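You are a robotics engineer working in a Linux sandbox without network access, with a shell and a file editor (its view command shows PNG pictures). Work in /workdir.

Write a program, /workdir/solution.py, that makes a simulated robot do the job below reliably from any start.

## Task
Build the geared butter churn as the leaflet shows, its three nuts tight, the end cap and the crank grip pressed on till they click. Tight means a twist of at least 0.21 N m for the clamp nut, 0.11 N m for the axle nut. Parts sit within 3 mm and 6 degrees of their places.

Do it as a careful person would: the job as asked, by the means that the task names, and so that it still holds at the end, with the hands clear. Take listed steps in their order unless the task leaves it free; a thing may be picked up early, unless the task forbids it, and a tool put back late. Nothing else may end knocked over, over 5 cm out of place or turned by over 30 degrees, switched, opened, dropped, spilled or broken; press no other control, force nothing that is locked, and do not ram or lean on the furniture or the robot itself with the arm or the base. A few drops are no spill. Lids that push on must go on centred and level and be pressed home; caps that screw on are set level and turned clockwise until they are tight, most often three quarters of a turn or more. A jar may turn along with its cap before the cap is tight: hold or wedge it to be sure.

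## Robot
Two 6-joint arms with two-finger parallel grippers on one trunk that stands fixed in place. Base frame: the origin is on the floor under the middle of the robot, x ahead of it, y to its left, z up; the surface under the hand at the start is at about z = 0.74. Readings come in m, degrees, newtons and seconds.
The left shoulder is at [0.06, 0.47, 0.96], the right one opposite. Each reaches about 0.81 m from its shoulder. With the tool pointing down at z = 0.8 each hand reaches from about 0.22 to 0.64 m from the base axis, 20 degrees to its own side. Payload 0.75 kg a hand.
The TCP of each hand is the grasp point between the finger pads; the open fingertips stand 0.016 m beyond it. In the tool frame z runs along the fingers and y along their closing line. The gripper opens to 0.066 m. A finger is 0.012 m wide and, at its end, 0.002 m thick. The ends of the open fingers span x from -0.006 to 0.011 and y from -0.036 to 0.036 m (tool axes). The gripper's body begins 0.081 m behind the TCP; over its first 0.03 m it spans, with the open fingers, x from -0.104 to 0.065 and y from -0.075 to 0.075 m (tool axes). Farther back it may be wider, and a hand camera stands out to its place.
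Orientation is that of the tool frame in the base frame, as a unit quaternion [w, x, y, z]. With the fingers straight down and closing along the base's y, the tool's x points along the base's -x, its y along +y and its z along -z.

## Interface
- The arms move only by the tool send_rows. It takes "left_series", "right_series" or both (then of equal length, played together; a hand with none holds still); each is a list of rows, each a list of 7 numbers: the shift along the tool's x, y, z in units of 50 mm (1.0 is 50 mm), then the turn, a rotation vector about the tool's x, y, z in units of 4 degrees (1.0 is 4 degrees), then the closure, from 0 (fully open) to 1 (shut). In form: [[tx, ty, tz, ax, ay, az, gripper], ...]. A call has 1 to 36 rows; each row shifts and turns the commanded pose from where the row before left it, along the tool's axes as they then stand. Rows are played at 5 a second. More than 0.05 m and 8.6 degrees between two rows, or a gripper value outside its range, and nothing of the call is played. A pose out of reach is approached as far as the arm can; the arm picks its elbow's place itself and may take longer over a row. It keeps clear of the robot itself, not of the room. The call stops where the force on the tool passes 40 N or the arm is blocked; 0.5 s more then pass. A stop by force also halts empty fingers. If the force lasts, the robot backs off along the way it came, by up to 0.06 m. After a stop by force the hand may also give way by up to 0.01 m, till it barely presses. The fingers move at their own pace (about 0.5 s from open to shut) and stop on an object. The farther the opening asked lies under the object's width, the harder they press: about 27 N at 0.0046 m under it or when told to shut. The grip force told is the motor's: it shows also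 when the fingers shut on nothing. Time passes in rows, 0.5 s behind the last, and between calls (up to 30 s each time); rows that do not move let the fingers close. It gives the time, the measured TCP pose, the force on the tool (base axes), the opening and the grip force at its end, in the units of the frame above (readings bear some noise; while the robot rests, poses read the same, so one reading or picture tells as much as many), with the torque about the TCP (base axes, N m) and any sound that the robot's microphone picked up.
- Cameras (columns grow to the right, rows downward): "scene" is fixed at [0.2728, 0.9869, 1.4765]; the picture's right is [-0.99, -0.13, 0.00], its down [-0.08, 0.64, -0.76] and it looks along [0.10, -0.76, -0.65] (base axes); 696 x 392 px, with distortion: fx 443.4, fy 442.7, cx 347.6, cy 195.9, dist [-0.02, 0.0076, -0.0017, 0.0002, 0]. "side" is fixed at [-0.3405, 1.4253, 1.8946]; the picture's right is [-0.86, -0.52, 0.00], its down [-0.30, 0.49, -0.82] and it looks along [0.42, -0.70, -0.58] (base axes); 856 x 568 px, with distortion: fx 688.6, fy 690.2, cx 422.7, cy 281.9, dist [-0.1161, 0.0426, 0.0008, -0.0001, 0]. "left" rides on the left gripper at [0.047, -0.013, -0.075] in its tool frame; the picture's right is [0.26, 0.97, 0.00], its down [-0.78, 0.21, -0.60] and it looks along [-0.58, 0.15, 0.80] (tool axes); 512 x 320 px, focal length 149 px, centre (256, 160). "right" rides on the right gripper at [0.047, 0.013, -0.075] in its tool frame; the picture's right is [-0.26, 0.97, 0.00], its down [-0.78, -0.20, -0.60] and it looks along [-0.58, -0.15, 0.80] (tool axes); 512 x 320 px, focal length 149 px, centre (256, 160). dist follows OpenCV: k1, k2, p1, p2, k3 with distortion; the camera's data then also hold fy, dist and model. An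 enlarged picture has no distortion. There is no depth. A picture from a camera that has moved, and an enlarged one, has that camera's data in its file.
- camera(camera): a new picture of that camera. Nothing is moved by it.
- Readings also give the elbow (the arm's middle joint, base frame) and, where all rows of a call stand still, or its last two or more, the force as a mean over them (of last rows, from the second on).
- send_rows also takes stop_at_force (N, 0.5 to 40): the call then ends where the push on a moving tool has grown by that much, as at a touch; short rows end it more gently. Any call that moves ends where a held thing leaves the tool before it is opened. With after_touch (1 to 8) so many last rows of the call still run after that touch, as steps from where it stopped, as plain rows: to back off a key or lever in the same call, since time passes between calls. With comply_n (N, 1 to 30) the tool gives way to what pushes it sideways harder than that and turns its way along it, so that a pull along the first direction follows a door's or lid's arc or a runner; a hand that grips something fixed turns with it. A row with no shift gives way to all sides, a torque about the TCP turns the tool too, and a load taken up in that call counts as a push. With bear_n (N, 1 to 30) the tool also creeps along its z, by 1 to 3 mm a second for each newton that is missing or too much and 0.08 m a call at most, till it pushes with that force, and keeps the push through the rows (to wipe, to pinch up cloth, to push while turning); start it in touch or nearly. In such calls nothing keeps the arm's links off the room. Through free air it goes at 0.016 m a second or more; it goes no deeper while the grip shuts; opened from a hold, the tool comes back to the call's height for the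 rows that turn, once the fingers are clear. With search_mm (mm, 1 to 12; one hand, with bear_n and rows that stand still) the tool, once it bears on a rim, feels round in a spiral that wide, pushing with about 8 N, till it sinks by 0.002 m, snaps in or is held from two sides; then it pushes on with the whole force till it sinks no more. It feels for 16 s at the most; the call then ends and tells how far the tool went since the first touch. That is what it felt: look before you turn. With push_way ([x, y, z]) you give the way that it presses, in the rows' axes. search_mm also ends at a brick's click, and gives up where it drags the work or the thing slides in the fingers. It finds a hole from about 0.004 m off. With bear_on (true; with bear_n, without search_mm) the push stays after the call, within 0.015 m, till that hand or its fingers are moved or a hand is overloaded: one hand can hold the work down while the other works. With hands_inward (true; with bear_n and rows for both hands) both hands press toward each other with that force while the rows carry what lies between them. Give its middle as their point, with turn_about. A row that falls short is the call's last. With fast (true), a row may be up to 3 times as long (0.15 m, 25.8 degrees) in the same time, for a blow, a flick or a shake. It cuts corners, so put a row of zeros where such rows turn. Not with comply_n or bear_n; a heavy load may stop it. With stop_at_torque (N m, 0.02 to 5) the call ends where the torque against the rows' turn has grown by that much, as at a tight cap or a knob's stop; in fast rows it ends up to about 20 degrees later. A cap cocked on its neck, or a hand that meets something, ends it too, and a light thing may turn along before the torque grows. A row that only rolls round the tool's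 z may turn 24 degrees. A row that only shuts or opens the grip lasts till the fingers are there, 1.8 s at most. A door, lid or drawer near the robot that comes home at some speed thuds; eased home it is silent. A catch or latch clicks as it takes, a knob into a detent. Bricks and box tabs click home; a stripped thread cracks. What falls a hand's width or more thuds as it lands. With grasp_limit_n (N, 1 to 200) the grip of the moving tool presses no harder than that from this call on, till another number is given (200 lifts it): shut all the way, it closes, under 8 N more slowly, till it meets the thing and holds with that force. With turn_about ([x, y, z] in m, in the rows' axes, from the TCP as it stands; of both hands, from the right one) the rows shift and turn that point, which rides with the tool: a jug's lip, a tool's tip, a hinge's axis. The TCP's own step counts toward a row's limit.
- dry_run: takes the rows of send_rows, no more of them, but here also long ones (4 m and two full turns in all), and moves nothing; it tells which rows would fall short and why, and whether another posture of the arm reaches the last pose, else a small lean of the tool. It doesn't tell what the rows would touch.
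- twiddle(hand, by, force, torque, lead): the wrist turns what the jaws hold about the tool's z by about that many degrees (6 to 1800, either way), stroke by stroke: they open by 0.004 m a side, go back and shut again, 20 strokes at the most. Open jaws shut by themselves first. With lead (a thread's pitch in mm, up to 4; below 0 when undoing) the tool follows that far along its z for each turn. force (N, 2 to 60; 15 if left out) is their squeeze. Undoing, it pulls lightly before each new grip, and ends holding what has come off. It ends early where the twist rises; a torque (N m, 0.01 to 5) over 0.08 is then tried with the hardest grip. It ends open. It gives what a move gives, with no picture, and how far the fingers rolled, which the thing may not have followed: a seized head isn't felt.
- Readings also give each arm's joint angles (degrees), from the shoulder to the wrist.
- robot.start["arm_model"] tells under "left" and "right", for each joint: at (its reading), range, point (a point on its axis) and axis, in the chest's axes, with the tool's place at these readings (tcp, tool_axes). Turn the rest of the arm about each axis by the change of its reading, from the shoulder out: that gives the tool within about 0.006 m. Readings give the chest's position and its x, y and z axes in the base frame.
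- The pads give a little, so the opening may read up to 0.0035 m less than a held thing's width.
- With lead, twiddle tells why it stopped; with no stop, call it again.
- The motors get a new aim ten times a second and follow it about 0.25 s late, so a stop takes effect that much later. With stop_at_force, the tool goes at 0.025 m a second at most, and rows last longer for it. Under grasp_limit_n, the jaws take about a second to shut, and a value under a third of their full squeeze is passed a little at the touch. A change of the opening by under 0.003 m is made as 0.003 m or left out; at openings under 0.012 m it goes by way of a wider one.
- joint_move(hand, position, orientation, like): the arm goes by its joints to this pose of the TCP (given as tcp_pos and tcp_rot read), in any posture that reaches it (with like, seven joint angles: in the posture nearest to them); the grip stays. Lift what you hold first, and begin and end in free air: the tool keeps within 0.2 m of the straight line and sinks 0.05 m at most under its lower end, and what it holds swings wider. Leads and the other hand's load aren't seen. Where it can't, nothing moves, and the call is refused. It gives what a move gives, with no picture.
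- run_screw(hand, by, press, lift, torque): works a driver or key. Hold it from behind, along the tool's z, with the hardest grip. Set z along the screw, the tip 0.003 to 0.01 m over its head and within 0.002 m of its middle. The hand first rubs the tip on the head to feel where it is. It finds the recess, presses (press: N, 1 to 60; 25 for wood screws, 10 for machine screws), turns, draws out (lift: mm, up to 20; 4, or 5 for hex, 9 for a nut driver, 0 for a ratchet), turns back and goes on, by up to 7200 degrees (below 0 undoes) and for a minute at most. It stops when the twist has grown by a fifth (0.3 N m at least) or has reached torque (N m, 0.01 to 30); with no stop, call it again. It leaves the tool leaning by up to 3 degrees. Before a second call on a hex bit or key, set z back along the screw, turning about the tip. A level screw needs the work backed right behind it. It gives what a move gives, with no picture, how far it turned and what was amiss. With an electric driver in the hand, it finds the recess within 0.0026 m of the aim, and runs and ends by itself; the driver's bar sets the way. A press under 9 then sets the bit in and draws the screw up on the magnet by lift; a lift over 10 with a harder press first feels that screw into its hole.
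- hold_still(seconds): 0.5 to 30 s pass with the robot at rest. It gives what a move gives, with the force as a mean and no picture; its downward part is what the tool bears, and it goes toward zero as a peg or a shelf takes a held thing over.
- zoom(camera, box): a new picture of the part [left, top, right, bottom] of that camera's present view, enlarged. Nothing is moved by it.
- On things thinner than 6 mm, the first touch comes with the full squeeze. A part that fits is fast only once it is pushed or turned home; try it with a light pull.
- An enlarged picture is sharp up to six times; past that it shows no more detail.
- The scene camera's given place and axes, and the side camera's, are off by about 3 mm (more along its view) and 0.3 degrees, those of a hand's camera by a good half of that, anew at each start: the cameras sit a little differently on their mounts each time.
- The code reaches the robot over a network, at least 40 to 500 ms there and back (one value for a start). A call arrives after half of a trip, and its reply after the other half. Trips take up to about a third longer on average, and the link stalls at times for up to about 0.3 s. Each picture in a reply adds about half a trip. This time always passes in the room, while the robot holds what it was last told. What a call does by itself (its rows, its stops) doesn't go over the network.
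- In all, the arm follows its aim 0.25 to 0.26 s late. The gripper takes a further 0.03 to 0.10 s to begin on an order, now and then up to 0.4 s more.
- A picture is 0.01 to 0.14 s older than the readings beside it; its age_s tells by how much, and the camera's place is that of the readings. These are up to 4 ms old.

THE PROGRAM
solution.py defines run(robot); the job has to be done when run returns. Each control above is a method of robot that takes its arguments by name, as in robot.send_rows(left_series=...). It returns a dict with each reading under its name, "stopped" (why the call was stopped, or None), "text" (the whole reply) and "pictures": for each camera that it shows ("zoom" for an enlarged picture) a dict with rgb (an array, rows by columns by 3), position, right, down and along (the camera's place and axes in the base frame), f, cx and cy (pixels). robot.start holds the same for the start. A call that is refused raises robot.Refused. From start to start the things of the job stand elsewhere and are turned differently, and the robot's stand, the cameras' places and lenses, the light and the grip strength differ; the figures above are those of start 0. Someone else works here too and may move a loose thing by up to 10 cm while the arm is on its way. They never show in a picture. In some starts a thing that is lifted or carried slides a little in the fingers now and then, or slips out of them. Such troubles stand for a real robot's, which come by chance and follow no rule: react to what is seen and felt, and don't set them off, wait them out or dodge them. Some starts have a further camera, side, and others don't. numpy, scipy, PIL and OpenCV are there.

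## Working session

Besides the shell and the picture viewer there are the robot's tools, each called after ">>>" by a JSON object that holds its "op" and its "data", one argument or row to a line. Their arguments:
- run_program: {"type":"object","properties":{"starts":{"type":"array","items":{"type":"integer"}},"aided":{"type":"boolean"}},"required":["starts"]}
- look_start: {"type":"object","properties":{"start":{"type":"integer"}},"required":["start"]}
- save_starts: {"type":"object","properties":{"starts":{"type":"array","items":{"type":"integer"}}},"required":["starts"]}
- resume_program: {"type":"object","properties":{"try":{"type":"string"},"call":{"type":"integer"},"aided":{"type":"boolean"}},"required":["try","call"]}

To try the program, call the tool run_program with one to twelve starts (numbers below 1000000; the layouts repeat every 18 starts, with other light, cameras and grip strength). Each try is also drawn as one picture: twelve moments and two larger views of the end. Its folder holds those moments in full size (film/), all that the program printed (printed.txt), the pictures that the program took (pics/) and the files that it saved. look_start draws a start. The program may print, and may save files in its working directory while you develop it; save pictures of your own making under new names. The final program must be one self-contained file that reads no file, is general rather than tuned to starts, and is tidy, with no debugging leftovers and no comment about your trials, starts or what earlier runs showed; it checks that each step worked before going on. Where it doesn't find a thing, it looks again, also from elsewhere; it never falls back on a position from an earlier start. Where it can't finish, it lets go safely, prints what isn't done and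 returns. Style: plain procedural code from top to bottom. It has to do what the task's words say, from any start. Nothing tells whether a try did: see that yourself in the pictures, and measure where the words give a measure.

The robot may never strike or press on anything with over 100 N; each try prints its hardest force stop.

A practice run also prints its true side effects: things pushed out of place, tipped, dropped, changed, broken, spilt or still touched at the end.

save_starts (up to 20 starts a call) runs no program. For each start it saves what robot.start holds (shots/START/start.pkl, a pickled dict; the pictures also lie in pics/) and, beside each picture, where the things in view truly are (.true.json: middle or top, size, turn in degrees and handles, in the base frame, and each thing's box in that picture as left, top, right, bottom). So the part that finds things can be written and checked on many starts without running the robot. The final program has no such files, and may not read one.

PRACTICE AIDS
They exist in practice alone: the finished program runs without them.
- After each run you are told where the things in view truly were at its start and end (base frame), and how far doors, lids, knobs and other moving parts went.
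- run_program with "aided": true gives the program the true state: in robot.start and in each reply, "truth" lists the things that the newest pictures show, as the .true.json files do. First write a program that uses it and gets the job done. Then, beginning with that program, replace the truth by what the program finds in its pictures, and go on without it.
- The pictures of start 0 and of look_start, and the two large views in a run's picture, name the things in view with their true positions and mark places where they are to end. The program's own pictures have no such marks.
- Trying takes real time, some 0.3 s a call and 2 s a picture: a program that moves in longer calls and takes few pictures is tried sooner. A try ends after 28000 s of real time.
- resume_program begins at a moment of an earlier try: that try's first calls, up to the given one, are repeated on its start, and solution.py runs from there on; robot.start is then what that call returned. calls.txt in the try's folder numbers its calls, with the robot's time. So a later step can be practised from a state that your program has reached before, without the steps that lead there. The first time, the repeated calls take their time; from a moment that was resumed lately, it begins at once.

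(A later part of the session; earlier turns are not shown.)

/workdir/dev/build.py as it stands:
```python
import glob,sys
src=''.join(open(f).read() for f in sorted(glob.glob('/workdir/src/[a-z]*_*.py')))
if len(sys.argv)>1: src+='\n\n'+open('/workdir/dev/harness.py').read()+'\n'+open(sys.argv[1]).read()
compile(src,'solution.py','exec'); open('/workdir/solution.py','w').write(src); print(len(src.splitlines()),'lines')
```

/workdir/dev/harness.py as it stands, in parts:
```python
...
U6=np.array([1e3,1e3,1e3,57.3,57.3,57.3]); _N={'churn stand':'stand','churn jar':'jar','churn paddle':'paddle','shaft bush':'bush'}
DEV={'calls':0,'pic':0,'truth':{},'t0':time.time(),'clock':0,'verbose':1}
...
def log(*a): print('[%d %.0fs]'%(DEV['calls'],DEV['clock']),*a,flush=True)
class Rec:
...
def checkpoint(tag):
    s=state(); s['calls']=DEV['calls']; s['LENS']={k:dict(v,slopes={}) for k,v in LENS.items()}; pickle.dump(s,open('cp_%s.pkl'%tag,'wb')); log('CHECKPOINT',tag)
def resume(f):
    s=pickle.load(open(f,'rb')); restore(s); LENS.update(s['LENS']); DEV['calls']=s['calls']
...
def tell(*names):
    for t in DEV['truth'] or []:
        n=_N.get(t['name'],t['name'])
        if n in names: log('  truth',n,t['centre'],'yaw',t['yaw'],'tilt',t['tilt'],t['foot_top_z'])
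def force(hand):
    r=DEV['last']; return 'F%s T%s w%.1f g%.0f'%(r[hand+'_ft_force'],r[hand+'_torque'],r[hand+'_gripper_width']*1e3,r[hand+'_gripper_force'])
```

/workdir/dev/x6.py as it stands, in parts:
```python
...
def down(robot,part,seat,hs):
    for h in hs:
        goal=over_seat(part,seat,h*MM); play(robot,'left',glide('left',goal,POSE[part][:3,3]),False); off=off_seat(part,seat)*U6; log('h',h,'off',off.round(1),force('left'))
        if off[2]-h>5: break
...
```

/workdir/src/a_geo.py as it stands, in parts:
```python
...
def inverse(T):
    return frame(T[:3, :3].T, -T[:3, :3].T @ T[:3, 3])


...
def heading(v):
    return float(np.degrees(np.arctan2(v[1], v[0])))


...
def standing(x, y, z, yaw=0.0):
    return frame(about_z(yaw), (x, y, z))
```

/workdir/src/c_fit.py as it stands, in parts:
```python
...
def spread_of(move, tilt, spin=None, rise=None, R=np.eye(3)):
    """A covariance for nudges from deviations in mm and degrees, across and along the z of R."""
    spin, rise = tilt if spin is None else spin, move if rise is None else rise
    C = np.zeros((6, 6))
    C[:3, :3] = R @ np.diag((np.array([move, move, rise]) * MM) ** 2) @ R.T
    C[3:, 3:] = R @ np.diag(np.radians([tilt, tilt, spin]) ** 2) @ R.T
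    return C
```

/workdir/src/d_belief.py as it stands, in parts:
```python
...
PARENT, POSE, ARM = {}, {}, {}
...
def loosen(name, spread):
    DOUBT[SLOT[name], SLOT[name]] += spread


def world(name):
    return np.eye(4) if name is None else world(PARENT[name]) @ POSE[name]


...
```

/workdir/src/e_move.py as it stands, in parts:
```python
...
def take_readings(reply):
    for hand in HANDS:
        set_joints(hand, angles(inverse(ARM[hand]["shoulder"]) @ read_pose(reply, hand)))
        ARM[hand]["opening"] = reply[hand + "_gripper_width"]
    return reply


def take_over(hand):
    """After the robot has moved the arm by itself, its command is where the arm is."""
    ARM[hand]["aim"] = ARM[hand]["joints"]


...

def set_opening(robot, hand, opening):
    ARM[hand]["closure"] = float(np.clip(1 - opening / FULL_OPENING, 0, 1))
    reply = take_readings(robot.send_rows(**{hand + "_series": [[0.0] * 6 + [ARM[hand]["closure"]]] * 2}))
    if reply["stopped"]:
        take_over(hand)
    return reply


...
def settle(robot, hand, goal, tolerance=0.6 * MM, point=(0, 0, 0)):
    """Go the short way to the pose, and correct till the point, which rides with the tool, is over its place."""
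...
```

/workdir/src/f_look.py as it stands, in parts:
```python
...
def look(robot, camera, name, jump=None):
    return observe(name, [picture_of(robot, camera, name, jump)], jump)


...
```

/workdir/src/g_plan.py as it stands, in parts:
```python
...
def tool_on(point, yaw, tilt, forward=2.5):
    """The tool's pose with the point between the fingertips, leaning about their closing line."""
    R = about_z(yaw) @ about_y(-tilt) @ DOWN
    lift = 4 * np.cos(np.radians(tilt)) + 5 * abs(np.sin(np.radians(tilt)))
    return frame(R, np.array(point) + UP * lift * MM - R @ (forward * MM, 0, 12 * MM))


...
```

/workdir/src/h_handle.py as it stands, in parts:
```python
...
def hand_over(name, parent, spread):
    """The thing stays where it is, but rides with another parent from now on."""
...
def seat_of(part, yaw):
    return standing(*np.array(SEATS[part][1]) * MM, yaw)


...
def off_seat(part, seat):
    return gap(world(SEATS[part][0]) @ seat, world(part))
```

>>> {"op": "resume_program", "data": {
  "try": "022_start0",
  "call": 202,
  "aided": true
}}

```text
start 0: the program ran to its end; ended at 441 s after 13 calls; force stops 0; side effects: churn lid is still touched; churn nut0 is still touched; picture: runs/023_start0/film.png
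truly, at the start (base frame, m): churn stand middle [0.454, 0.229, 0.814], turned -85.0 degrees; churn jar middle [0.627, 0.451, 0.795], turned 114.0 degrees; churn paddle middle [0.422, 0.591, 0.816], turned 21.0 degrees; seal ring middle [0.636, 0.203, 0.746], turned -142.0 degrees; gear plate middle [0.538, 0.028, 0.771], turned -90.0 degrees; shaft bush middle [0.575, 0.347, 0.748], turned 125.0 degrees; small gear middle [0.295, 0.221, 0.749], turned -172.0 degrees; large gear middle [0.361, -0.253, 0.754], turned -15.0 degrees; clamp nut middle [0.311, 0.314, 0.748], turned -61.0 degrees; clamp nut middle [0.397, 0.002, 0.748], turned 97.0 degrees; axle nut middle [0.284, 0.071, 0.748], turned 123.0 degrees; end cap middle [0.387, 0.427, 0.747], turned -54.0 degrees; crank grip middle [0.432, -0.119, 0.751], turned -132.0 degrees; leaflet middle [0.732, -0.122, 0.873], turned -86.0 degrees
truly, at the end (base frame, m): churn stand middle [0.454, 0.229, 0.814], turned -85.0 degrees; churn jar middle [0.455, 0.23, 0.809], turned 92.0 degrees; churn paddle middle [0.455, 0.23, 0.836], turned -31.0 degrees; seal ring middle [0.455, 0.23, 0.862], turned -143.0 degrees; gear plate middle [0.461, 0.231, 0.892], turned -85.0 degrees; shaft bush middle [0.575, 0.347, 0.748], turned 125.0 degrees; small gear middle [0.295, 0.221, 0.749], turned -172.0 degrees; large gear middle [0.361, -0.253, 0.754], turned -15.0 degrees; clamp nut middle [0.461, 0.158, 0.887], turned 70.0 degrees; clamp nut middle [0.397, 0.002, 0.748], turned 97.0 degrees; axle nut middle [0.284, 0.071, 0.748], turned 123.0 degrees; end cap middle [0.387, 0.427, 0.747], turned -54.0 degrees; crank grip middle [0.432, -0.119, 0.751], turned -132.0 degrees; leaflet middle [0.732, -0.122, 0.873], turned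 -86.0 degrees
lled': 340.0, 'strokes': 3}
[206 307s] tool [   0.7    0.6   13.9    1.2   -0.3 -149.4] 153.07965239881503 F[0.5, -0.6, -0.1] T[-0.04, -0.09, 0.06] w65.9 g0
[207 307s]  o2 left clamp nut 1 m0.53 n1948 z5.4 d [ 0.5 -0.1 -0.6 -0.1  0.1 -0.5] s1
[207 307s] nut [ 0.07  0.34  7.09 -0.06 -0.24  1.38]
[207 307s]   truth clamp nut [0.461, 0.158, 0.888] yaw -151.0 tilt 0 [0.88, 0.896]
[207 307s]   truth clamp nut [0.397, 0.002, 0.748] yaw 97.0 tilt 0 [0.74, 0.756]
[208 334s] twiddle {'stopped': 'the arm has no room for the strokes', 'fingers rolled': 35.0, 'strokes': 3}
[208 334s] tool [  -3.3    0.4   14.5    0.8    0.8 -147. ] 150.33921297998285 F[1.5, -0.7, 1.6] T[-0.11, 0.05, 0.11] w26.2 g13
[209 334s]  o3 left clamp nut 1 m0.52 n1876 z5.3 d [-0.  -0.  -0.8 -0.1 -0.  -0.4] s0
[209 334s] nut [ 0.07  0.34  6.34 -0.1  -0.27  1.03]
[209 334s]   truth clamp nut [0.461, 0.158, 0.888] yaw 175.0 tilt 0 [0.88, 0.896]
[209 334s]   truth clamp nut [0.397, 0.002, 0.748] yaw 97.0 tilt 0 [0.74, 0.756]
[210 407s] twiddle {'fingers rolled': 104.0, 'strokes': 4}
[210 407s] tool [   1.4   -2.8   -4.4    0.3    2.3 -172.3] 175.19026079777225 F[3.5, -3.0, 1.6] T[0.07, 0.08, 0.02] w65.9 g0
[211 407s]  o4 left clamp nut 1 m0.56 n1861 z4.9 d [-0.   0.  -0.5 -0.  -0.1  0.8] s1
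[211 407s] nut [ 0.07  0.35  5.91 -0.12 -0.32  1.81]
[211 407s]   truth clamp nut [0.461, 0.158, 0.887] yaw 71.0 tilt 0 [0.879, 0.895]
[211 407s]   truth clamp nut [0.397, 0.002, 0.748] yaw 97.0 tilt 0 [0.74, 0.756]
[212 432s] twiddle {'stopped': 'the grip shut on nothing', 'fingers rolled': 1.0, 'strokes': 1}
[212 432s] tool [   1.8   -1.1   -3.9    0.7    3.6 -172.2] 174.80426963791228 F[0.9, 0.6, -0.8] T[-0.08, 0.02, 0.1] w25.9 g13
[213 432s]  o5 left clamp nut 1 m0.48 n1906 z5.0 d [ 0.2 -0.   0.1 -0.1 -0.  -0.1] s1
[213 432s] nut [ 0.1   0.35  5.99 -0.16 -0.32  1.72]
[213 432s]   truth clamp nut [0.461, 0.158, 0.887] yaw 70.0 tilt 0 [0.879, 0.895]
[213 432s]   truth clamp nut [0.397, 0.002, 0.748] yaw 97.0 tilt 0 [0.74, 0.756]
[214 441s] twiddle {'stopped': 'the grip shut on nothing'}
[214 441s] tool [   0.9   -0.8   -3.8    0.7    4.2 -172.8] 175.20830285520023 F[0.2, -0.5, -0.6] T[-0.05, 0.0, -0.01] w25.9 g16
[215 441s]  o6 left clamp nut 1 m0.48 n1908 z5.0 d [-0.  -0.  -0.1 -0.  -0.  -0.3] s0
[215 441s] nut [ 0.1   0.34  5.91 -0.17 -0.34  1.39]
[215 441s]   truth clamp nut [0.461, 0.158, 0.887] yaw 70.0 tilt 0 [0.879, 0.895]
[215 441s]   truth clamp nut [0.397, 0.002, 0.748] yaw 97.0 tilt 0 [0.74, 0.756]
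```

```bash
cd /workdir; grep -v '0.397, 0.002' runs/023_start0/printed.txt | head -50| cut -c1-420
```

```text
[203 211s] h 5 off [-0.1  0.4  8.   0.1 -0.1  0.2] F[2.1, -1.0, 6.9] T[0.17, 0.2, -0.06] w26.9 g28
[204 246s] twiddle {'stopped': 'the arm has no room for the strokes', 'fingers rolled': 153.0, 'strokes': 5}
clock: 246.2
left_tcp_pos: [0.4595, 0.1568, 0.9032]
left_tcp_rot: [0.017, 0.961, -0.277, 0.003]
left_ft_force: [1.4, -0.6, 0.4]
left_torque: [-0.02, 0.06, 0.09]
left_gripper_width: 0.0262
left_gripper_force: 13.1
left_joint angles: [37.4, 33.1, 0.0, 71.6, 1.7, 74.3, -175.3]
left_elbow: [0.23, 0.3402, 1.1789]
right_tcp_pos: [0.3265, -0.6283, 1.0253]
right_tcp_rot: [-0.002, 0.217, 0.976, 0.014]
right_ft_force: [-0.1, 0.4, -0.6]
right_torque: [0.0, -0.01, -0.02]
right_gripper_width: 0.0659
right_gripper_force: 0.0
right_joint angles: [-31.6, -8.3, 0.0, 106.1, 1.4, 83.1, -6.7]
right_elbow: [0.0731, -0.478, 1.2652]
chest position: [0.0002, 0.0, 0.96]
chest axes: [[1.0, 0.0, 0.0], [0.0, 1.0, 0.0], [0.0, 0.0, 1.0]]
fingers rolled: 153.0
strokes: 5
stopped: the arm has no room for the strokes
[204 246s] tool [  -0.5    0.2    8.3    1.2   -0.5 -171.6] 175.1724928417758 F[1.4, -0.6, 0.4] T[-0.02, 0.06, 0.09] w26.2 g13
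[205 246s]  o1 left clamp nut 1 m0.51 n1861 z5.0 d [ 1.2 -0.8 -0.5 -0.4 -0.4  1.7] s2
[205 246s] nut [ 0.03  0.32  7.63 -0.01 -0.29  1.9 ]
[205 246s]   truth clamp nut [0.461, 0.158, 0.889] yaw -176.0 tilt 0 [0.881, 0.897]
[206 307s] twiddle {'fingers rolled': 340.0, 'strokes': 3}
[206 307s] tool [   0.7    0.6   13.9    1.2   -0.3 -149.4] 153.07965239881503 F[0.5, -0.6, -0.1] T[-0.04, -0.09, 0.06] w65.9 g0
[207 307s]  o2 left clamp nut 1 m0.53 n1948 z5.4 d [ 0.5 -0.1 -0.6 -0.1  0.1 -0.5] s1
[207 307s] nut [ 0.07  0.34  7.09 -0.06 -0.24  1.38]
[207 307s]   truth clamp nut [0.461, 0.158, 0.888] yaw -151.0 tilt 0 [0.88, 0.896]
[208 334s] twiddle {'stopped': 'the arm has no room for the strokes', 'fingers rolled': 35.0, 'strokes': 3}
[208 334s] tool [  -3.3    0.4   14.5    0.8    0.8 -147. ] 150.33921297998285 F[1.5, -0.7, 1.6] T[-0.11, 0.05, 0.11] w26.2 g13
[209 334s]  o3 left clamp nut 1 m0.52 n1876 z5.3 d [-0.  -0.  -0.8 -0.1 -0.  -0.4] s0
[209 334s] nut [ 0.07  0.34  6.34 -0.1  -0.27  1.03]
[209 334s]   truth clamp nut [0.461, 0.158, 0.888] yaw 175.0 tilt 0 [0.88, 0.896]
[210 407s] twiddle {'fingers rolled': 104.0, 'strokes': 4}
[210 407s] tool [   1.4   -2.8   -4.4    0.3    2.3 -172.3] 175.19026079777225 F[3.5, -3.0, 1.6] T[0.07, 0.08, 0.02] w65.9 g0
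[211 407s]  o4 left clamp nut 1 m0.56 n1861 z4.9 d [-0.   0.  -0.5 -0.  -0.1  0.8] s1
[211 407s] nut [ 0.07  0.35  5.91 -0.12 -0.32  1.81]
[211 407s]   truth clamp nut [0.461, 0.158, 0.887] yaw 71.0 tilt 0 [0.879, 0.895]
[212 432s] twiddle {'stopped': 'the grip shut on nothing', 'fingers rolled': 1.0, 'strokes': 1}
[212 432s] tool [   1.8   -1.1   -3.9    0.7    3.6 -172.2] 174.80426963791228 F[0.9, 0.6, -0.8] T[-0.08, 0.02, 0.1] w25.9 g13
[213 432s]  o5 left clamp nut 1 m0.48 n1906 z5.0 d [ 0.2 -0.   0.1 -0.1 -0.  -0.1] s1
[213 432s] nut [ 0.1   0.35  5.99 -0.16 -0.32  1.72]
[213 432s]   truth clamp nut [0.461, 0.158, 0.887] yaw 70.0 tilt 0 [0.879, 0.895]
[214 441s] twiddle {'stopped': 'the grip shut on nothing'}
[214 441s] tool [   0.9   -0.8   -3.8    0.7    4.2 -172.8] 175.20830285520023 F[0.2, -0.5, -0.6] T[-0.05, 0.0, -0.01] w25.9 g16
```

```bash
cd /workdir
cat >> src/e_move.py <<'E'


def roll(robot, hand, degrees, pace=23.5, **options):
    """Turn the last joint alone."""
    arm, count = ARM[hand], int(abs(degrees) / pace) + 1
    rows = [[0.0] * 5 + [float(degrees / count / 4), arm["closure"]]] * count
    arm["aim"] = arm["aim"] + (0, 0, 0, 0, 0, degrees)
    reply = take_readings(robot.send_rows(**{hand + "_series": rows}, **options))
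    if reply["stopped"]:
        take_over(hand)
    return reply
E
python3 - <<'E'
s=open('/workdir/src/e_move.py').read()
s=s.replace("def set_opening(robot, hand, opening):","def set_opening(robot, hand, opening, **options):").replace('''[ARM[hand]["closure"]]] * 2}))''','''[ARM[hand]["closure"]]] * 2}, **options))''')
open('/workdir/src/e_move.py','w').write(s)
E
cp dev/xbase.py dev/x6.py; cat >> dev/x6.py <<'E'
def run(robot):
    robot=Rec(robot); resume('/workdir/runs/022_start0/cp_nutdown.pkl'); DEV['keep']=1; part='clamp nut 1'; seat=seat_of(part,60); hand='left'
    down(robot,part,seat,(5,)); hand_over(part,'stand',spread_of(0.3,0.3,3,0.5)); total=0
    for k in range(12):
        a=ARM[hand]['joints'][5]; r=roll(robot,hand,150-a,stop_at_torque=0.12); total+=ARM[hand]['joints'][5]-a
        log('rolled %.0f total %.0f'%(ARM[hand]['joints'][5]-a,total),force(hand),ARM[hand]['joints'][5])
        if r['stopped']: break
        set_opening(robot,hand,0.036); roll(robot,hand,-150-ARM[hand]['joints'][5])
        loosen(part,spread_of(0.1,0.1,1,1.5)); look(robot,hand,part); log('nut',off_seat(part,seat)*U6,(inverse(world(hand))@world(part))[:3,3]*1e3)
        N=world('stand')@standing(*POSE[part][:3,3]); yaw=heading(-(inverse(N)@world(hand))[:3,0])
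        settle(robot,hand,N@tool_on((0,0,0.0045),yaw,0,0.0)); set_opening(robot,hand,0,grasp_limit_n=10); log(force(hand))
    tell('clamp nut'); checkpoint('snug')
E
python3 dev/build.py dev/x6.py
```

```text
1226 lines
```

>>> {"op": "resume_program", "data": {
  "try": "022_start0",
  "call": 202,
  "aided": true
}}

```text
start 0: the program ran to its end; ended at 335 s after 71 calls; force stops 0; side effects: churn nut0 is still touched; picture: runs/024_start0/film.png
truly, at the start (base frame, m): churn stand middle [0.454, 0.229, 0.814], turned -85.0 degrees; churn jar middle [0.627, 0.451, 0.795], turned 114.0 degrees; churn paddle middle [0.422, 0.591, 0.816], turned 21.0 degrees; seal ring middle [0.636, 0.203, 0.746], turned -142.0 degrees; gear plate middle [0.538, 0.028, 0.771], turned -90.0 degrees; shaft bush middle [0.575, 0.347, 0.748], turned 125.0 degrees; small gear middle [0.295, 0.221, 0.749], turned -172.0 degrees; large gear middle [0.361, -0.253, 0.754], turned -15.0 degrees; clamp nut middle [0.311, 0.314, 0.748], turned -61.0 degrees; clamp nut middle [0.397, 0.002, 0.748], turned 97.0 degrees; axle nut middle [0.284, 0.071, 0.748], turned 123.0 degrees; end cap middle [0.387, 0.427, 0.747], turned -54.0 degrees; crank grip middle [0.432, -0.119, 0.751], turned -132.0 degrees; leaflet middle [0.732, -0.122, 0.873], turned -86.0 degrees
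truly, at the end (base frame, m): churn stand middle [0.454, 0.229, 0.814], turned -84.0 degrees; churn jar middle [0.455, 0.229, 0.809], turned 93.0 degrees; churn paddle middle [0.455, 0.229, 0.836], turned -30.0 degrees; seal ring middle [0.454, 0.229, 0.866], turned -143.0 degrees; gear plate middle [0.461, 0.227, 0.897], turned -84.0 degrees; shaft bush middle [0.575, 0.347, 0.748], turned 125.0 degrees; small gear middle [0.295, 0.221, 0.749], turned -172.0 degrees; large gear middle [0.361, -0.253, 0.754], turned -15.0 degrees; clamp nut middle [0.461, 0.157, 0.88], turned -83.0 degrees; clamp nut middle [0.397, 0.002, 0.748], turned 97.0 degrees; axle nut middle [0.284, 0.071, 0.748], turned 123.0 degrees; end cap middle [0.387, 0.427, 0.747], turned -54.0 degrees; crank grip middle [0.432, -0.119, 0.751], turned -132.0 degrees; leaflet middle [0.732, -0.122, 0.873], turned -86.0 degrees
, -2.7, 4.5] T[0.1, 0.17, -0.03] w26.6 g8
[223 252s] rolled 298 total 1041 F[2.3, -2.8, 2.7] T[0.19, 0.1, 0.05] w26.2 g8 149.29666765135534
[226 256s]  o4 left clamp nut 1 m0.54 n2005 z5.2 d [ 0.3 -0.5 -1.3 -0.  -0.1 -0.3] s1
[226 256s] nut [ 0.12  0.18  5.36 -0.21 -0.36 -0.85] [-0.19  1.06 21.33]
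[232 263s] F[2.8, -0.6, -0.9] T[0.05, 0.16, -0.03] w27.2 g8
[233 267s] rolled 299 total 1340 F[3.9, -2.2, -0.5] T[0.1, 0.1, 0.06] w26.2 g8 149.37068263862446
[236 272s]  o5 left clamp nut 1 m0.54 n2011 z5.1 d [ 0.2 -0.1 -1.5  0.1  0.   0.2] s1
[236 272s] nut [ 0.13  0.18  4.26 -0.19 -0.35 -0.69] [ 0.35 -0.98 20.02]
[241 278s] F[0.0, -0.2, 0.1] T[0.07, -0.11, -0.02] w27.2 g8
[242 283s] rolled 298 total 1639 F[4.6, -3.0, -0.6] T[0.01, 0.02, 0.1] w26.9 g8 149.21179295244096
[245 287s]  o6 left clamp nut 1 m0.54 n2008 z5.2 d [ 0.2 -0.3 -1.5 -0.1  0.1 -0.3] s1
[245 287s] nut [ 0.14  0.16  3.16 -0.2  -0.33 -0.99] [ 2.18 -0.99 21.87]
[251 294s] F[-5.4, 4.0, -0.1] T[-0.09, -0.1, 0.11] w27.5 g8
[252 298s] rolled 299 total 1937 F[-0.5, -0.4, -0.6] T[0.06, -0.06, 0.06] w27.5 g8 149.88732467512804
[255 302s]  o7 left clamp nut 1 m0.56 n2006 z5.3 d [-0.2  0.2 -1.5 -0.1  0.1 -0.6] s1
[255 302s] nut [ 0.13  0.18  2.03 -0.24 -0.31 -1.54] [-0.18 -0.71 22.97]
[259 307s] F[2.2, -0.1, 0.4] T[0.15, -0.08, -0.01] w27.5 g8
[260 312s] rolled 298 total 2236 F[3.7, -1.9, 0.1] T[0.08, 0.12, 0.07] w27.5 g8 149.25044313992655
[263 316s]  o8 left clamp nut 1 m0.56 n2008 z5.2 d [ 0.2 -0.2 -1.2 -0.  -0.   0.5] s1
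[263 316s] nut [ 0.14  0.17  1.15 -0.26 -0.31 -1.02] [ 0.08 -0.62 20.37]
[266 320s] F[3.0, -1.2, 1.0] T[0.02, 0.22, 0.0] w26.2 g8
[267 325s] rolled 298 total 2533 F[1.3, -0.6, -0.7] T[0.05, 0.1, 0.18] w26.2 g8 149.32112654878546
[270 330s]  o9 left clamp nut 1 m0.56 n1987 z5.4 d [ 0.5 -0.4 -1.4  0.  -0.1  0.2] s1
[270 330s] nut [ 0.17  0.14  0.08 -0.24 -0.35 -0.83] [-1.53  0.83 23.87]
[272 333s] F[-5.0, 4.8, 1.3] T[-0.09, -0.11, 0.14] w26.9 g8
[273 335s] send_rows {'stopped': 'stopped in row 7 (left hand): the torque grew by the amount asked; the commanded pose is now the measured one', 'stopped in row 7 (left hand)': 'the torque grew by the amount asked; the commanded pose is now the measured one'}
[273 335s] rolled 145 total 2678 F[-2.9, 1.4, -0.5] T[-0.02, -0.1, -0.1] w24.3 g9 -4.800383790605935
[273 335s]   truth clamp nut [0.461, 0.157, 0.88] yaw -83.0 tilt 0 [0.872, 0.889]
[273 335s]   truth clamp nut [0.397, 0.002, 0.748] yaw 97.0 tilt 0 [0.74, 0.756]
[273 335s] CHECKPOINT snug
```

```bash
cd /workdir; grep -v '0.397, 0.002' runs/024_start0/printed.txt | head -24| cut -c1-320
```

```text
[203 211s] h 5 off [-0.1  0.4  8.1  0.1 -0.1  0.2] F[-0.1, 0.9, 4.6] T[0.13, 0.14, -0.05] w26.9 g28
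[204 214s] rolled 145 total 145 F[-1.7, 1.4, 4.2] T[0.07, 0.23, 0.12] w26.9 g27 149.30362964482677
[207 218s]  o1 left clamp nut 1 m0.57 n2017 z5.1 d [ 1.1 -1.3 -0.4 -0.7 -0.4  0. ] s3
[207 218s] nut [ 0.02  0.29  7.86 -0.17 -0.3   0.22] [-0.87  0.38 17.2 ]
[210 223s] F[1.3, 0.0, -0.2] T[0.07, 0.04, 0.03] w26.6 g8
[211 229s] rolled 299 total 444 F[5.1, -3.5, 1.3] T[0.08, 0.2, 0.09] w26.2 g8 149.7997916357382
[214 233s]  o2 left clamp nut 1 m0.56 n2013 z5.2 d [ 0.6 -0.3 -1.1 -0.1 -0.2  0.3] s1
[214 233s] nut [ 0.06  0.26  7.05 -0.21 -0.34  0.5 ] [-0.19  0.87 20.98]
[216 236s] F[-1.5, 1.7, -0.4] T[-0.11, -0.12, -0.03] w26.9 g8
[217 240s] rolled 299 total 743 F[-1.4, 1.5, 0.4] T[0.11, 0.02, 0.06] w26.2 g8 149.59600934406356
[220 244s]  o3 left clamp nut 1 m0.53 n2010 z5.2 d [ 0.5 -0.7 -0.9 -0.1 -0.  -1.1] s1
[220 244s] nut [ 0.1   0.22  6.36 -0.22 -0.34 -0.59] [ 1.31  0.63 21.25]
[222 247s] F[3.4, -2.7, 4.5] T[0.1, 0.17, -0.03] w26.6 g8
[223 252s] rolled 298 total 1041 F[2.3, -2.8, 2.7] T[0.19, 0.1, 0.05] w26.2 g8 149.29666765135534
[226 256s]  o4 left clamp nut 1 m0.54 n2005 z5.2 d [ 0.3 -0.5 -1.3 -0.  -0.1 -0.3] s1
[226 256s] nut [ 0.12  0.18  5.36 -0.21 -0.36 -0.85] [-0.19  1.06 21.33]
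[232 263s] F[2.8, -0.6, -0.9] T[0.05, 0.16, -0.03] w27.2 g8
[233 267s] rolled 299 total 1340 F[3.9, -2.2, -0.5] T[0.1, 0.1, 0.06] w26.2 g8 149.37068263862446
[236 272s]  o5 left clamp nut 1 m0.54 n2011 z5.1 d [ 0.2 -0.1 -1.5  0.1  0.   0.2] s1
[236 272s] nut [ 0.13  0.18  4.26 -0.19 -0.35 -0.69] [ 0.35 -0.98 20.02]
[241 278s] F[0.0, -0.2, 0.1] T[0.07, -0.11, -0.02] w27.2 g8
[242 283s] rolled 298 total 1639 F[4.6, -3.0, -0.6] T[0.01, 0.02, 0.1] w26.9 g8 149.21179295244096
[245 287s]  o6 left clamp nut 1 m0.54 n2008 z5.2 d [ 0.2 -0.3 -1.5 -0.1  0.1 -0.3] s1
[245 287s] nut [ 0.14  0.16  3.16 -0.2  -0.33 -0.99] [ 2.18 -0.99 21.87]
```

```bash
cd /workdir; ls; wc -l src/*.py dev/*.py
```

```text
dev
pics
runs
shots
solution.py
src
start0
    90 src/a_geo.py
   148 src/b_shapes.py
   236 src/c_fit.py
   136 src/d_belief.py
   216 src/e_move.py
   104 src/f_look.py
    74 src/g_plan.py
   118 src/h_handle.py
     4 dev/build.py
    65 dev/harness.py
    36 dev/kin1.py
    30 dev/kin2.py
    32 dev/kin3.py
    23 dev/kin4.py
    23 dev/layouts.py
   125 dev/lib0.py
     8 dev/ov.py
    14 dev/plot.py
    47 dev/sf.py
   119 dev/shapefit.py
    22 dev/t_ekf.py
    12 dev/t_fit.py
    39 dev/vt.py
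    18 dev/x1.py
    17 dev/x2.py
    30 dev/x3.py
    12 dev/x4.py
    30 dev/x5.py
    36 dev/x6.py
    24 dev/xbase.py
  1888 total
```

```bash
cd /workdir; cat src/a_geo.py src/b_shapes.py
```

```text
import time

import cv2
import numpy as np
from scipy.spatial.transform import Rotation

MM = 1e-3
UP = np.array([0.0, 0.0, 1.0])
DOWN = np.diag([-1.0, 1.0, -1.0])


# ---------------------------------------------------------------- poses

def frame(R=np.eye(3), p=(0, 0, 0)):
    T = np.eye(4)
    T[:3, :3] = R
    T[:3, 3] = p
    return T


def shift(x=0.0, y=0.0, z=0.0):
    return frame(p=(x, y, z))


def turn(vector):
    return cv2.Rodrigues(np.array(vector, float))[0]


def turn_of(R):
    return Rotation.from_matrix(R).as_rotvec()


def about_z(degrees):
    return turn((0, 0, np.radians(degrees)))


def about_y(degrees):
    return turn((0, np.radians(degrees), 0))


def about_x(degrees):
    return turn((np.radians(degrees), 0, 0))


def inverse(T):
    return frame(T[:3, :3].T, -T[:3, :3].T @ T[:3, 3])


def carry(T, points):
    return np.asarray(points, float) @ T[:3, :3].T + T[:3, 3]


def unit(v):
    v = np.asarray(v, float)
    return v / np.maximum(np.linalg.norm(v, axis=-1, keepdims=True), 1e-12)


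def norm(v):
    return float(np.linalg.norm(v))


def heading(v):
    return float(np.degrees(np.arctan2(v[1], v[0])))


def wrap(degrees, period=360.0):
    return (degrees + period / 2) % period - period / 2


def angle_between(a, b):
    return float(np.degrees(np.arccos(np.clip(unit(a) @ unit(b), -1, 1))))


def swing(a, b):
    """The smallest rotation that takes direction a to direction b."""
    return turn(unit(np.cross(a, b)) * np.radians(angle_between(a, b)))


def nudge(T, step):
    """T turned about its own origin by step[3:] and moved by step[:3], both in outer axes."""
    return frame(turn(step[3:]) @ T[:3, :3], T[:3, 3] + step[:3])


def gap(A, B):
    """The step for nudge that takes A to B."""
    return np.r_[B[:3, 3] - A[:3, 3], turn_of(B[:3, :3] @ A[:3, :3].T)]


def standing(x, y, z, yaw=0.0):
    return frame(about_z(yaw), (x, y, z))


# ---------------------------------------------------------------- shapes of the parts (mm)

def loft(rings, colour, crease=25.0, strength=1.0):
    """A surface through closed rings of points, listed from the underside out, up and in again."""
    V = np.array(rings, float) * MM
    W = np.roll(V, -1, axis=1)
    normal = unit(np.cross(W[1:] - V[:-1], V[1:] - W[:-1]))
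    tris = np.concatenate([np.stack([V[:-1], W[:-1], W[1:]], 2).reshape(-1, 3, 3),
                           np.stack([V[:-1], W[1:], V[1:]], 2).reshape(-1, 3, 3)])
    tris = tris[np.linalg.norm(np.cross(tris[:, 1] - tris[:, 0], tris[:, 2] - tris[:, 0]), axis=1) > 1e-12]
    edges = np.concatenate([np.stack([V[1:-1], W[1:-1], normal[:-1], normal[1:]], 2).reshape(-1, 4, 3),
                            np.stack([V[:-1], V[1:], normal, np.roll(normal, 1, axis=1)], 2).reshape(-1, 4, 3)])
    bend = np.degrees(np.arccos(np.clip((edges[:, 2] * edges[:, 3]).sum(1), -1, 1)))
    real = (bend > 0.5) & (np.linalg.norm(edges[:, 1] - edges[:, 0], axis=1) > 1e-6)
    n = int(real.sum())
    return {"tris": tris, "edges": edges[real], "sharp": bend[real] > crease,
            "colour": np.full(n, colour), "strength": np.full(n, strength)}


def circle(radius, sides=48, centre=(0, 0), start=0.0):
    a = np.radians(start + np.arange(sides) * 360.0 / sides)
    return np.c_[np.cos(a), np.sin(a)] * radius + centre


def level(outline, z):
    return np.c_[outline, np.full(len(outline), float(z))]


def lathe(profile, colour, centre=(0, 0), sides=48, start=0.0, **options):
    return loft([level(circle(r, sides, centre, start), z) for r, z in profile], colour, **options)


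def slab(outline, low, high, colour, **options):
    middle = outline * 0 + outline.mean(0)
    return loft([level(middle, low), level(outline, low), level(outline, high), level(middle, high)], colour, **options)


def joined(*shapes):
    return {key: np.concatenate([s[key] for s in shapes]) for key in shapes[0]}


def placed(shape, T):
    edges = shape["edges"] @ T[:3, :3].T
    edges[:, :2] += T[:3, 3]
    return dict(shape, tris=carry(T, shape["tris"]), edges=edges)


def arc(radius, first, last, pieces, centre=(0, 0)):
    a = np.radians(np.linspace(first, last, pieces + 1))
    return np.c_[np.cos(a), np.sin(a)] * radius + centre


def teeth(count, flank, phase=0.0):
    """A gear's outline from one flank, given as (radius, half width) from root to tip."""
    tooth = [(r, -np.arcsin(w / r)) for r, w in flank] + [(r, np.arcsin(w / r)) for r, w in flank[::-1]]
    return np.array([(r * np.cos(a + b), r * np.sin(a + b))
                     for b in np.radians(phase + np.arange(count) * 360.0 / count) for r, a in tooth])


def hole(radius, low, high, colour, centre=(0, 0), sides=20):
    return lathe([(radius + 0.1, high), (radius, high), (radius, low), (radius + 0.1, low)], colour, centre, sides, crease=45)


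def knob(radius, collar, collar_top, bore, colour):
    """A nut or bush: a round body on a narrower collar, bored through."""
    return lathe([(bore, 0), (collar, 0), (collar, collar_top), (radius - 0.6, collar_top), (radius, collar_top + 0.6),
                  (radius, 15.4), (radius - 0.6, 16), (bore + 0.9, 16), (bore, 15.1), (bore, 0), (collar, 0)], colour, crease=40)


def stand_shape():
    corners = ((70, 42), (-70, 42), (-70, -42), (70, -42))
    base = np.concatenate([arc(20, 90 * k, 90 * k + 90, 3, c) for k, c in enumerate(corners)])
    ring = lathe([(58, 12.3), (58, 25), (53.4, 25), (53.2, 18), (53.2, 12.3), (58, 12.3)], BLUE)
    rods = [lathe([(4, 12.3), (4, 146), (3, 147), (0, 147)], STEEL, (x, 0), 16, crease=50) for x in (-ROD, ROD)]
    return joined(slab(base, 2.7, 12.3, BLUE), ring, *rods)


def jar_shape():
    wall = lathe([(0, 0), (47, 0), (50, 4.2), (50, 110), (46.45, 110), (46.45, 7.6), (0, 7.6)], GLASS, sides=64, crease=60)
    pin = lathe([(3, 7.6), (3, 44.3), (1, 46), (0, 46)], STEEL, sides=12, crease=70)
    return joined(dict(wall, tris=wall["tris"][:0]), pin)


def paddle_shape():
    corners = ((36, 62), (-36, 62), (-36, 4), (36, 4))
    face = np.concatenate([arc(4, 90 * k, 90 * k + 90, 2, c) for k, c in enumerate(corners)])
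    blade = placed(slab(face, -3, 3, WOOD, crease=60), frame(about_x(90)))
    square = 2.9 * np.sqrt(2)
    return joined(blade, placed(blade, frame(about_z(90))),
                  lathe([(0, 0), (9, 0), (9, 71), (6.5, 74), (0, 74)], WOOD, sides=24, crease=70),
                  lathe([(4, 74), (4, 124), (0, 124)], STEEL, sides=16),
                  lathe([(square, 124), (square, 141), (0.7 * square, 144), (0, 144)], STEEL, sides=4, start=45),
                  lathe([(2, 144), (2, 149.8), (1.1, 151), (0, 151)], STEEL, sides=12, crease=70))


def plate_shape():
    rim = np.concatenate([arc(14, -90, 90, 8, (ROD, 0)), arc(53.15, 15.3, 72.4, 8), arc(16.1, -1.1, 181.1, 10, (0, AXLE))[1:-1],
                          arc(53.15, 107.6, 164.7, 8), arc(14, 90, 270, 8, (-ROD, 0)), arc(53.15, 195.3, 344.7, 20)])
    return joined(slab(rim, 7.4, 12.6, BLUE, crease=40), hole(8.75, 7.4, 12.6, BLUE, sides=24),
                  hole(4.9, 7.4, 12.6, BLUE, (ROD, 0)), hole(4.9, 7.4, 12.6, BLUE, (-ROD, 0)),
                  lathe([(38, 0), (41, 0), (41, 7)], BLUE, strength=0.0),
                  lathe([(11, 12.6), (11, 22.9), (0, 22.9)], BLUE, (0, AXLE), 24),
                  lathe([(4, 22.9), (4, 51.2), (2.6, 51.3), (2.6, 62), (1.6, 63), (0, 63)], STEEL, (0, AXLE), 16))


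def small_gear_shape():
    bore = circle(3.3 * np.sqrt(2), 4, start=45)
    return joined(slab(teeth(12, [(12, 1.83), (15.24, 1.57), (17.46, 0.55)]), 0, 8, WHITE, crease=40),
                  lathe([(9, 8), (9, 18), (0, 18)], WHITE), loft([level(bore * 1.02, 18), level(bore, 18), level(bore, 0)], WHITE))


def large_gear_shape():
    return joined(slab(teeth(28, [(32.08, 1.95), (35.29, 1.57), (37.42, 0.58)]), 0, 8, RED, crease=40),
                  lathe([(11, 8), (11, 28), (4.3, 28), (4.3, 0)], RED),
                  lathe([(2.9, 8), (2.9, 24.5), (1.7, 26), (0, 26)], STEEL, (0, CRANK), 16))


def fingers_shape(opening):
    """Both fingers in the tool's axes. Their inner faces lean apart toward the palm."""
    face = np.array([(-1.4, 16), (8.7, 16), (19.3, -39), *arc(7.5, 45, -75, 5, (20.7, -50.5)),
                     (19.3, -60), (19.3, -81), (-19.3, -81), (-19.3, -59), (-24, -57), (-25.5, -52)])
    inner = np.c_[face[:, 0], 0.1013 * (16 - face[:, 1]), face[:, 1]]
    outer = np.c_[face[:, 0], [2, 2, 26.2] + [25.5] * 6 + [27, 28, 24, 24, 24, 24], face[:, 1]]
    one = placed(loft([inner * 0 + inner.mean(0), inner, outer, outer * 0 + outer.mean(0)], BLACK, crease=50), shift(y=opening / 2))
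    one["strength"] = 1.0 * (one["edges"][:, :2, 2].max(1) > -45 * MM)
    return joined(one, dict(one, tris=(one["tris"] * (1, -1, 1))[:, ::-1], edges=one["edges"] * (1, -1, 1)))


ROD, AXLE, CRANK = 72.2, 51.0, 26.0
BLUE, STEEL, GLASS, WOOD, ORANGE, BRASS, GREEN, WHITE, RED, BLACK = range(10)
SHAPES = {
    "stand": stand_shape(),
    "jar": jar_shape(),
    "paddle": paddle_shape(),
    "seal ring": lathe([(42.45, 0), (44.8, 0), (46.3, 2), (46.3, 7.9), (52, 7.9), (52, 11.8), (43.9, 11.8), (42.45, 10.2),
                        (42.45, 0), (44.8, 0)], ORANGE, sides=64, crease=45),
    "gear plate": plate_shape(),
    "clamp nut": knob(13.7, 8, 4, 4.2, BRASS),
    "bush": knob(11.9, 8, 6, 4.3, GREEN),
    "small gear": small_gear_shape(),
    "end cap": lathe([(0, 0), (7.45, 0), (7.85, 0.4), (7.85, 13), (4.9, 15), (0, 15)], RED, crease=60),
    "large gear": large_gear_shape(),
    "axle nut": knob(12.3, 7.5, 4, 3.3, BLACK),
    "crank grip": lathe([(0, 0), (8.7, 0), (9.5, 0.8), (9.5, 20), (11.5, 36), (10.4, 44.3), (5.2, 48), (0, 48)],
                        WOOD, sides=32, crease=70),
}
```

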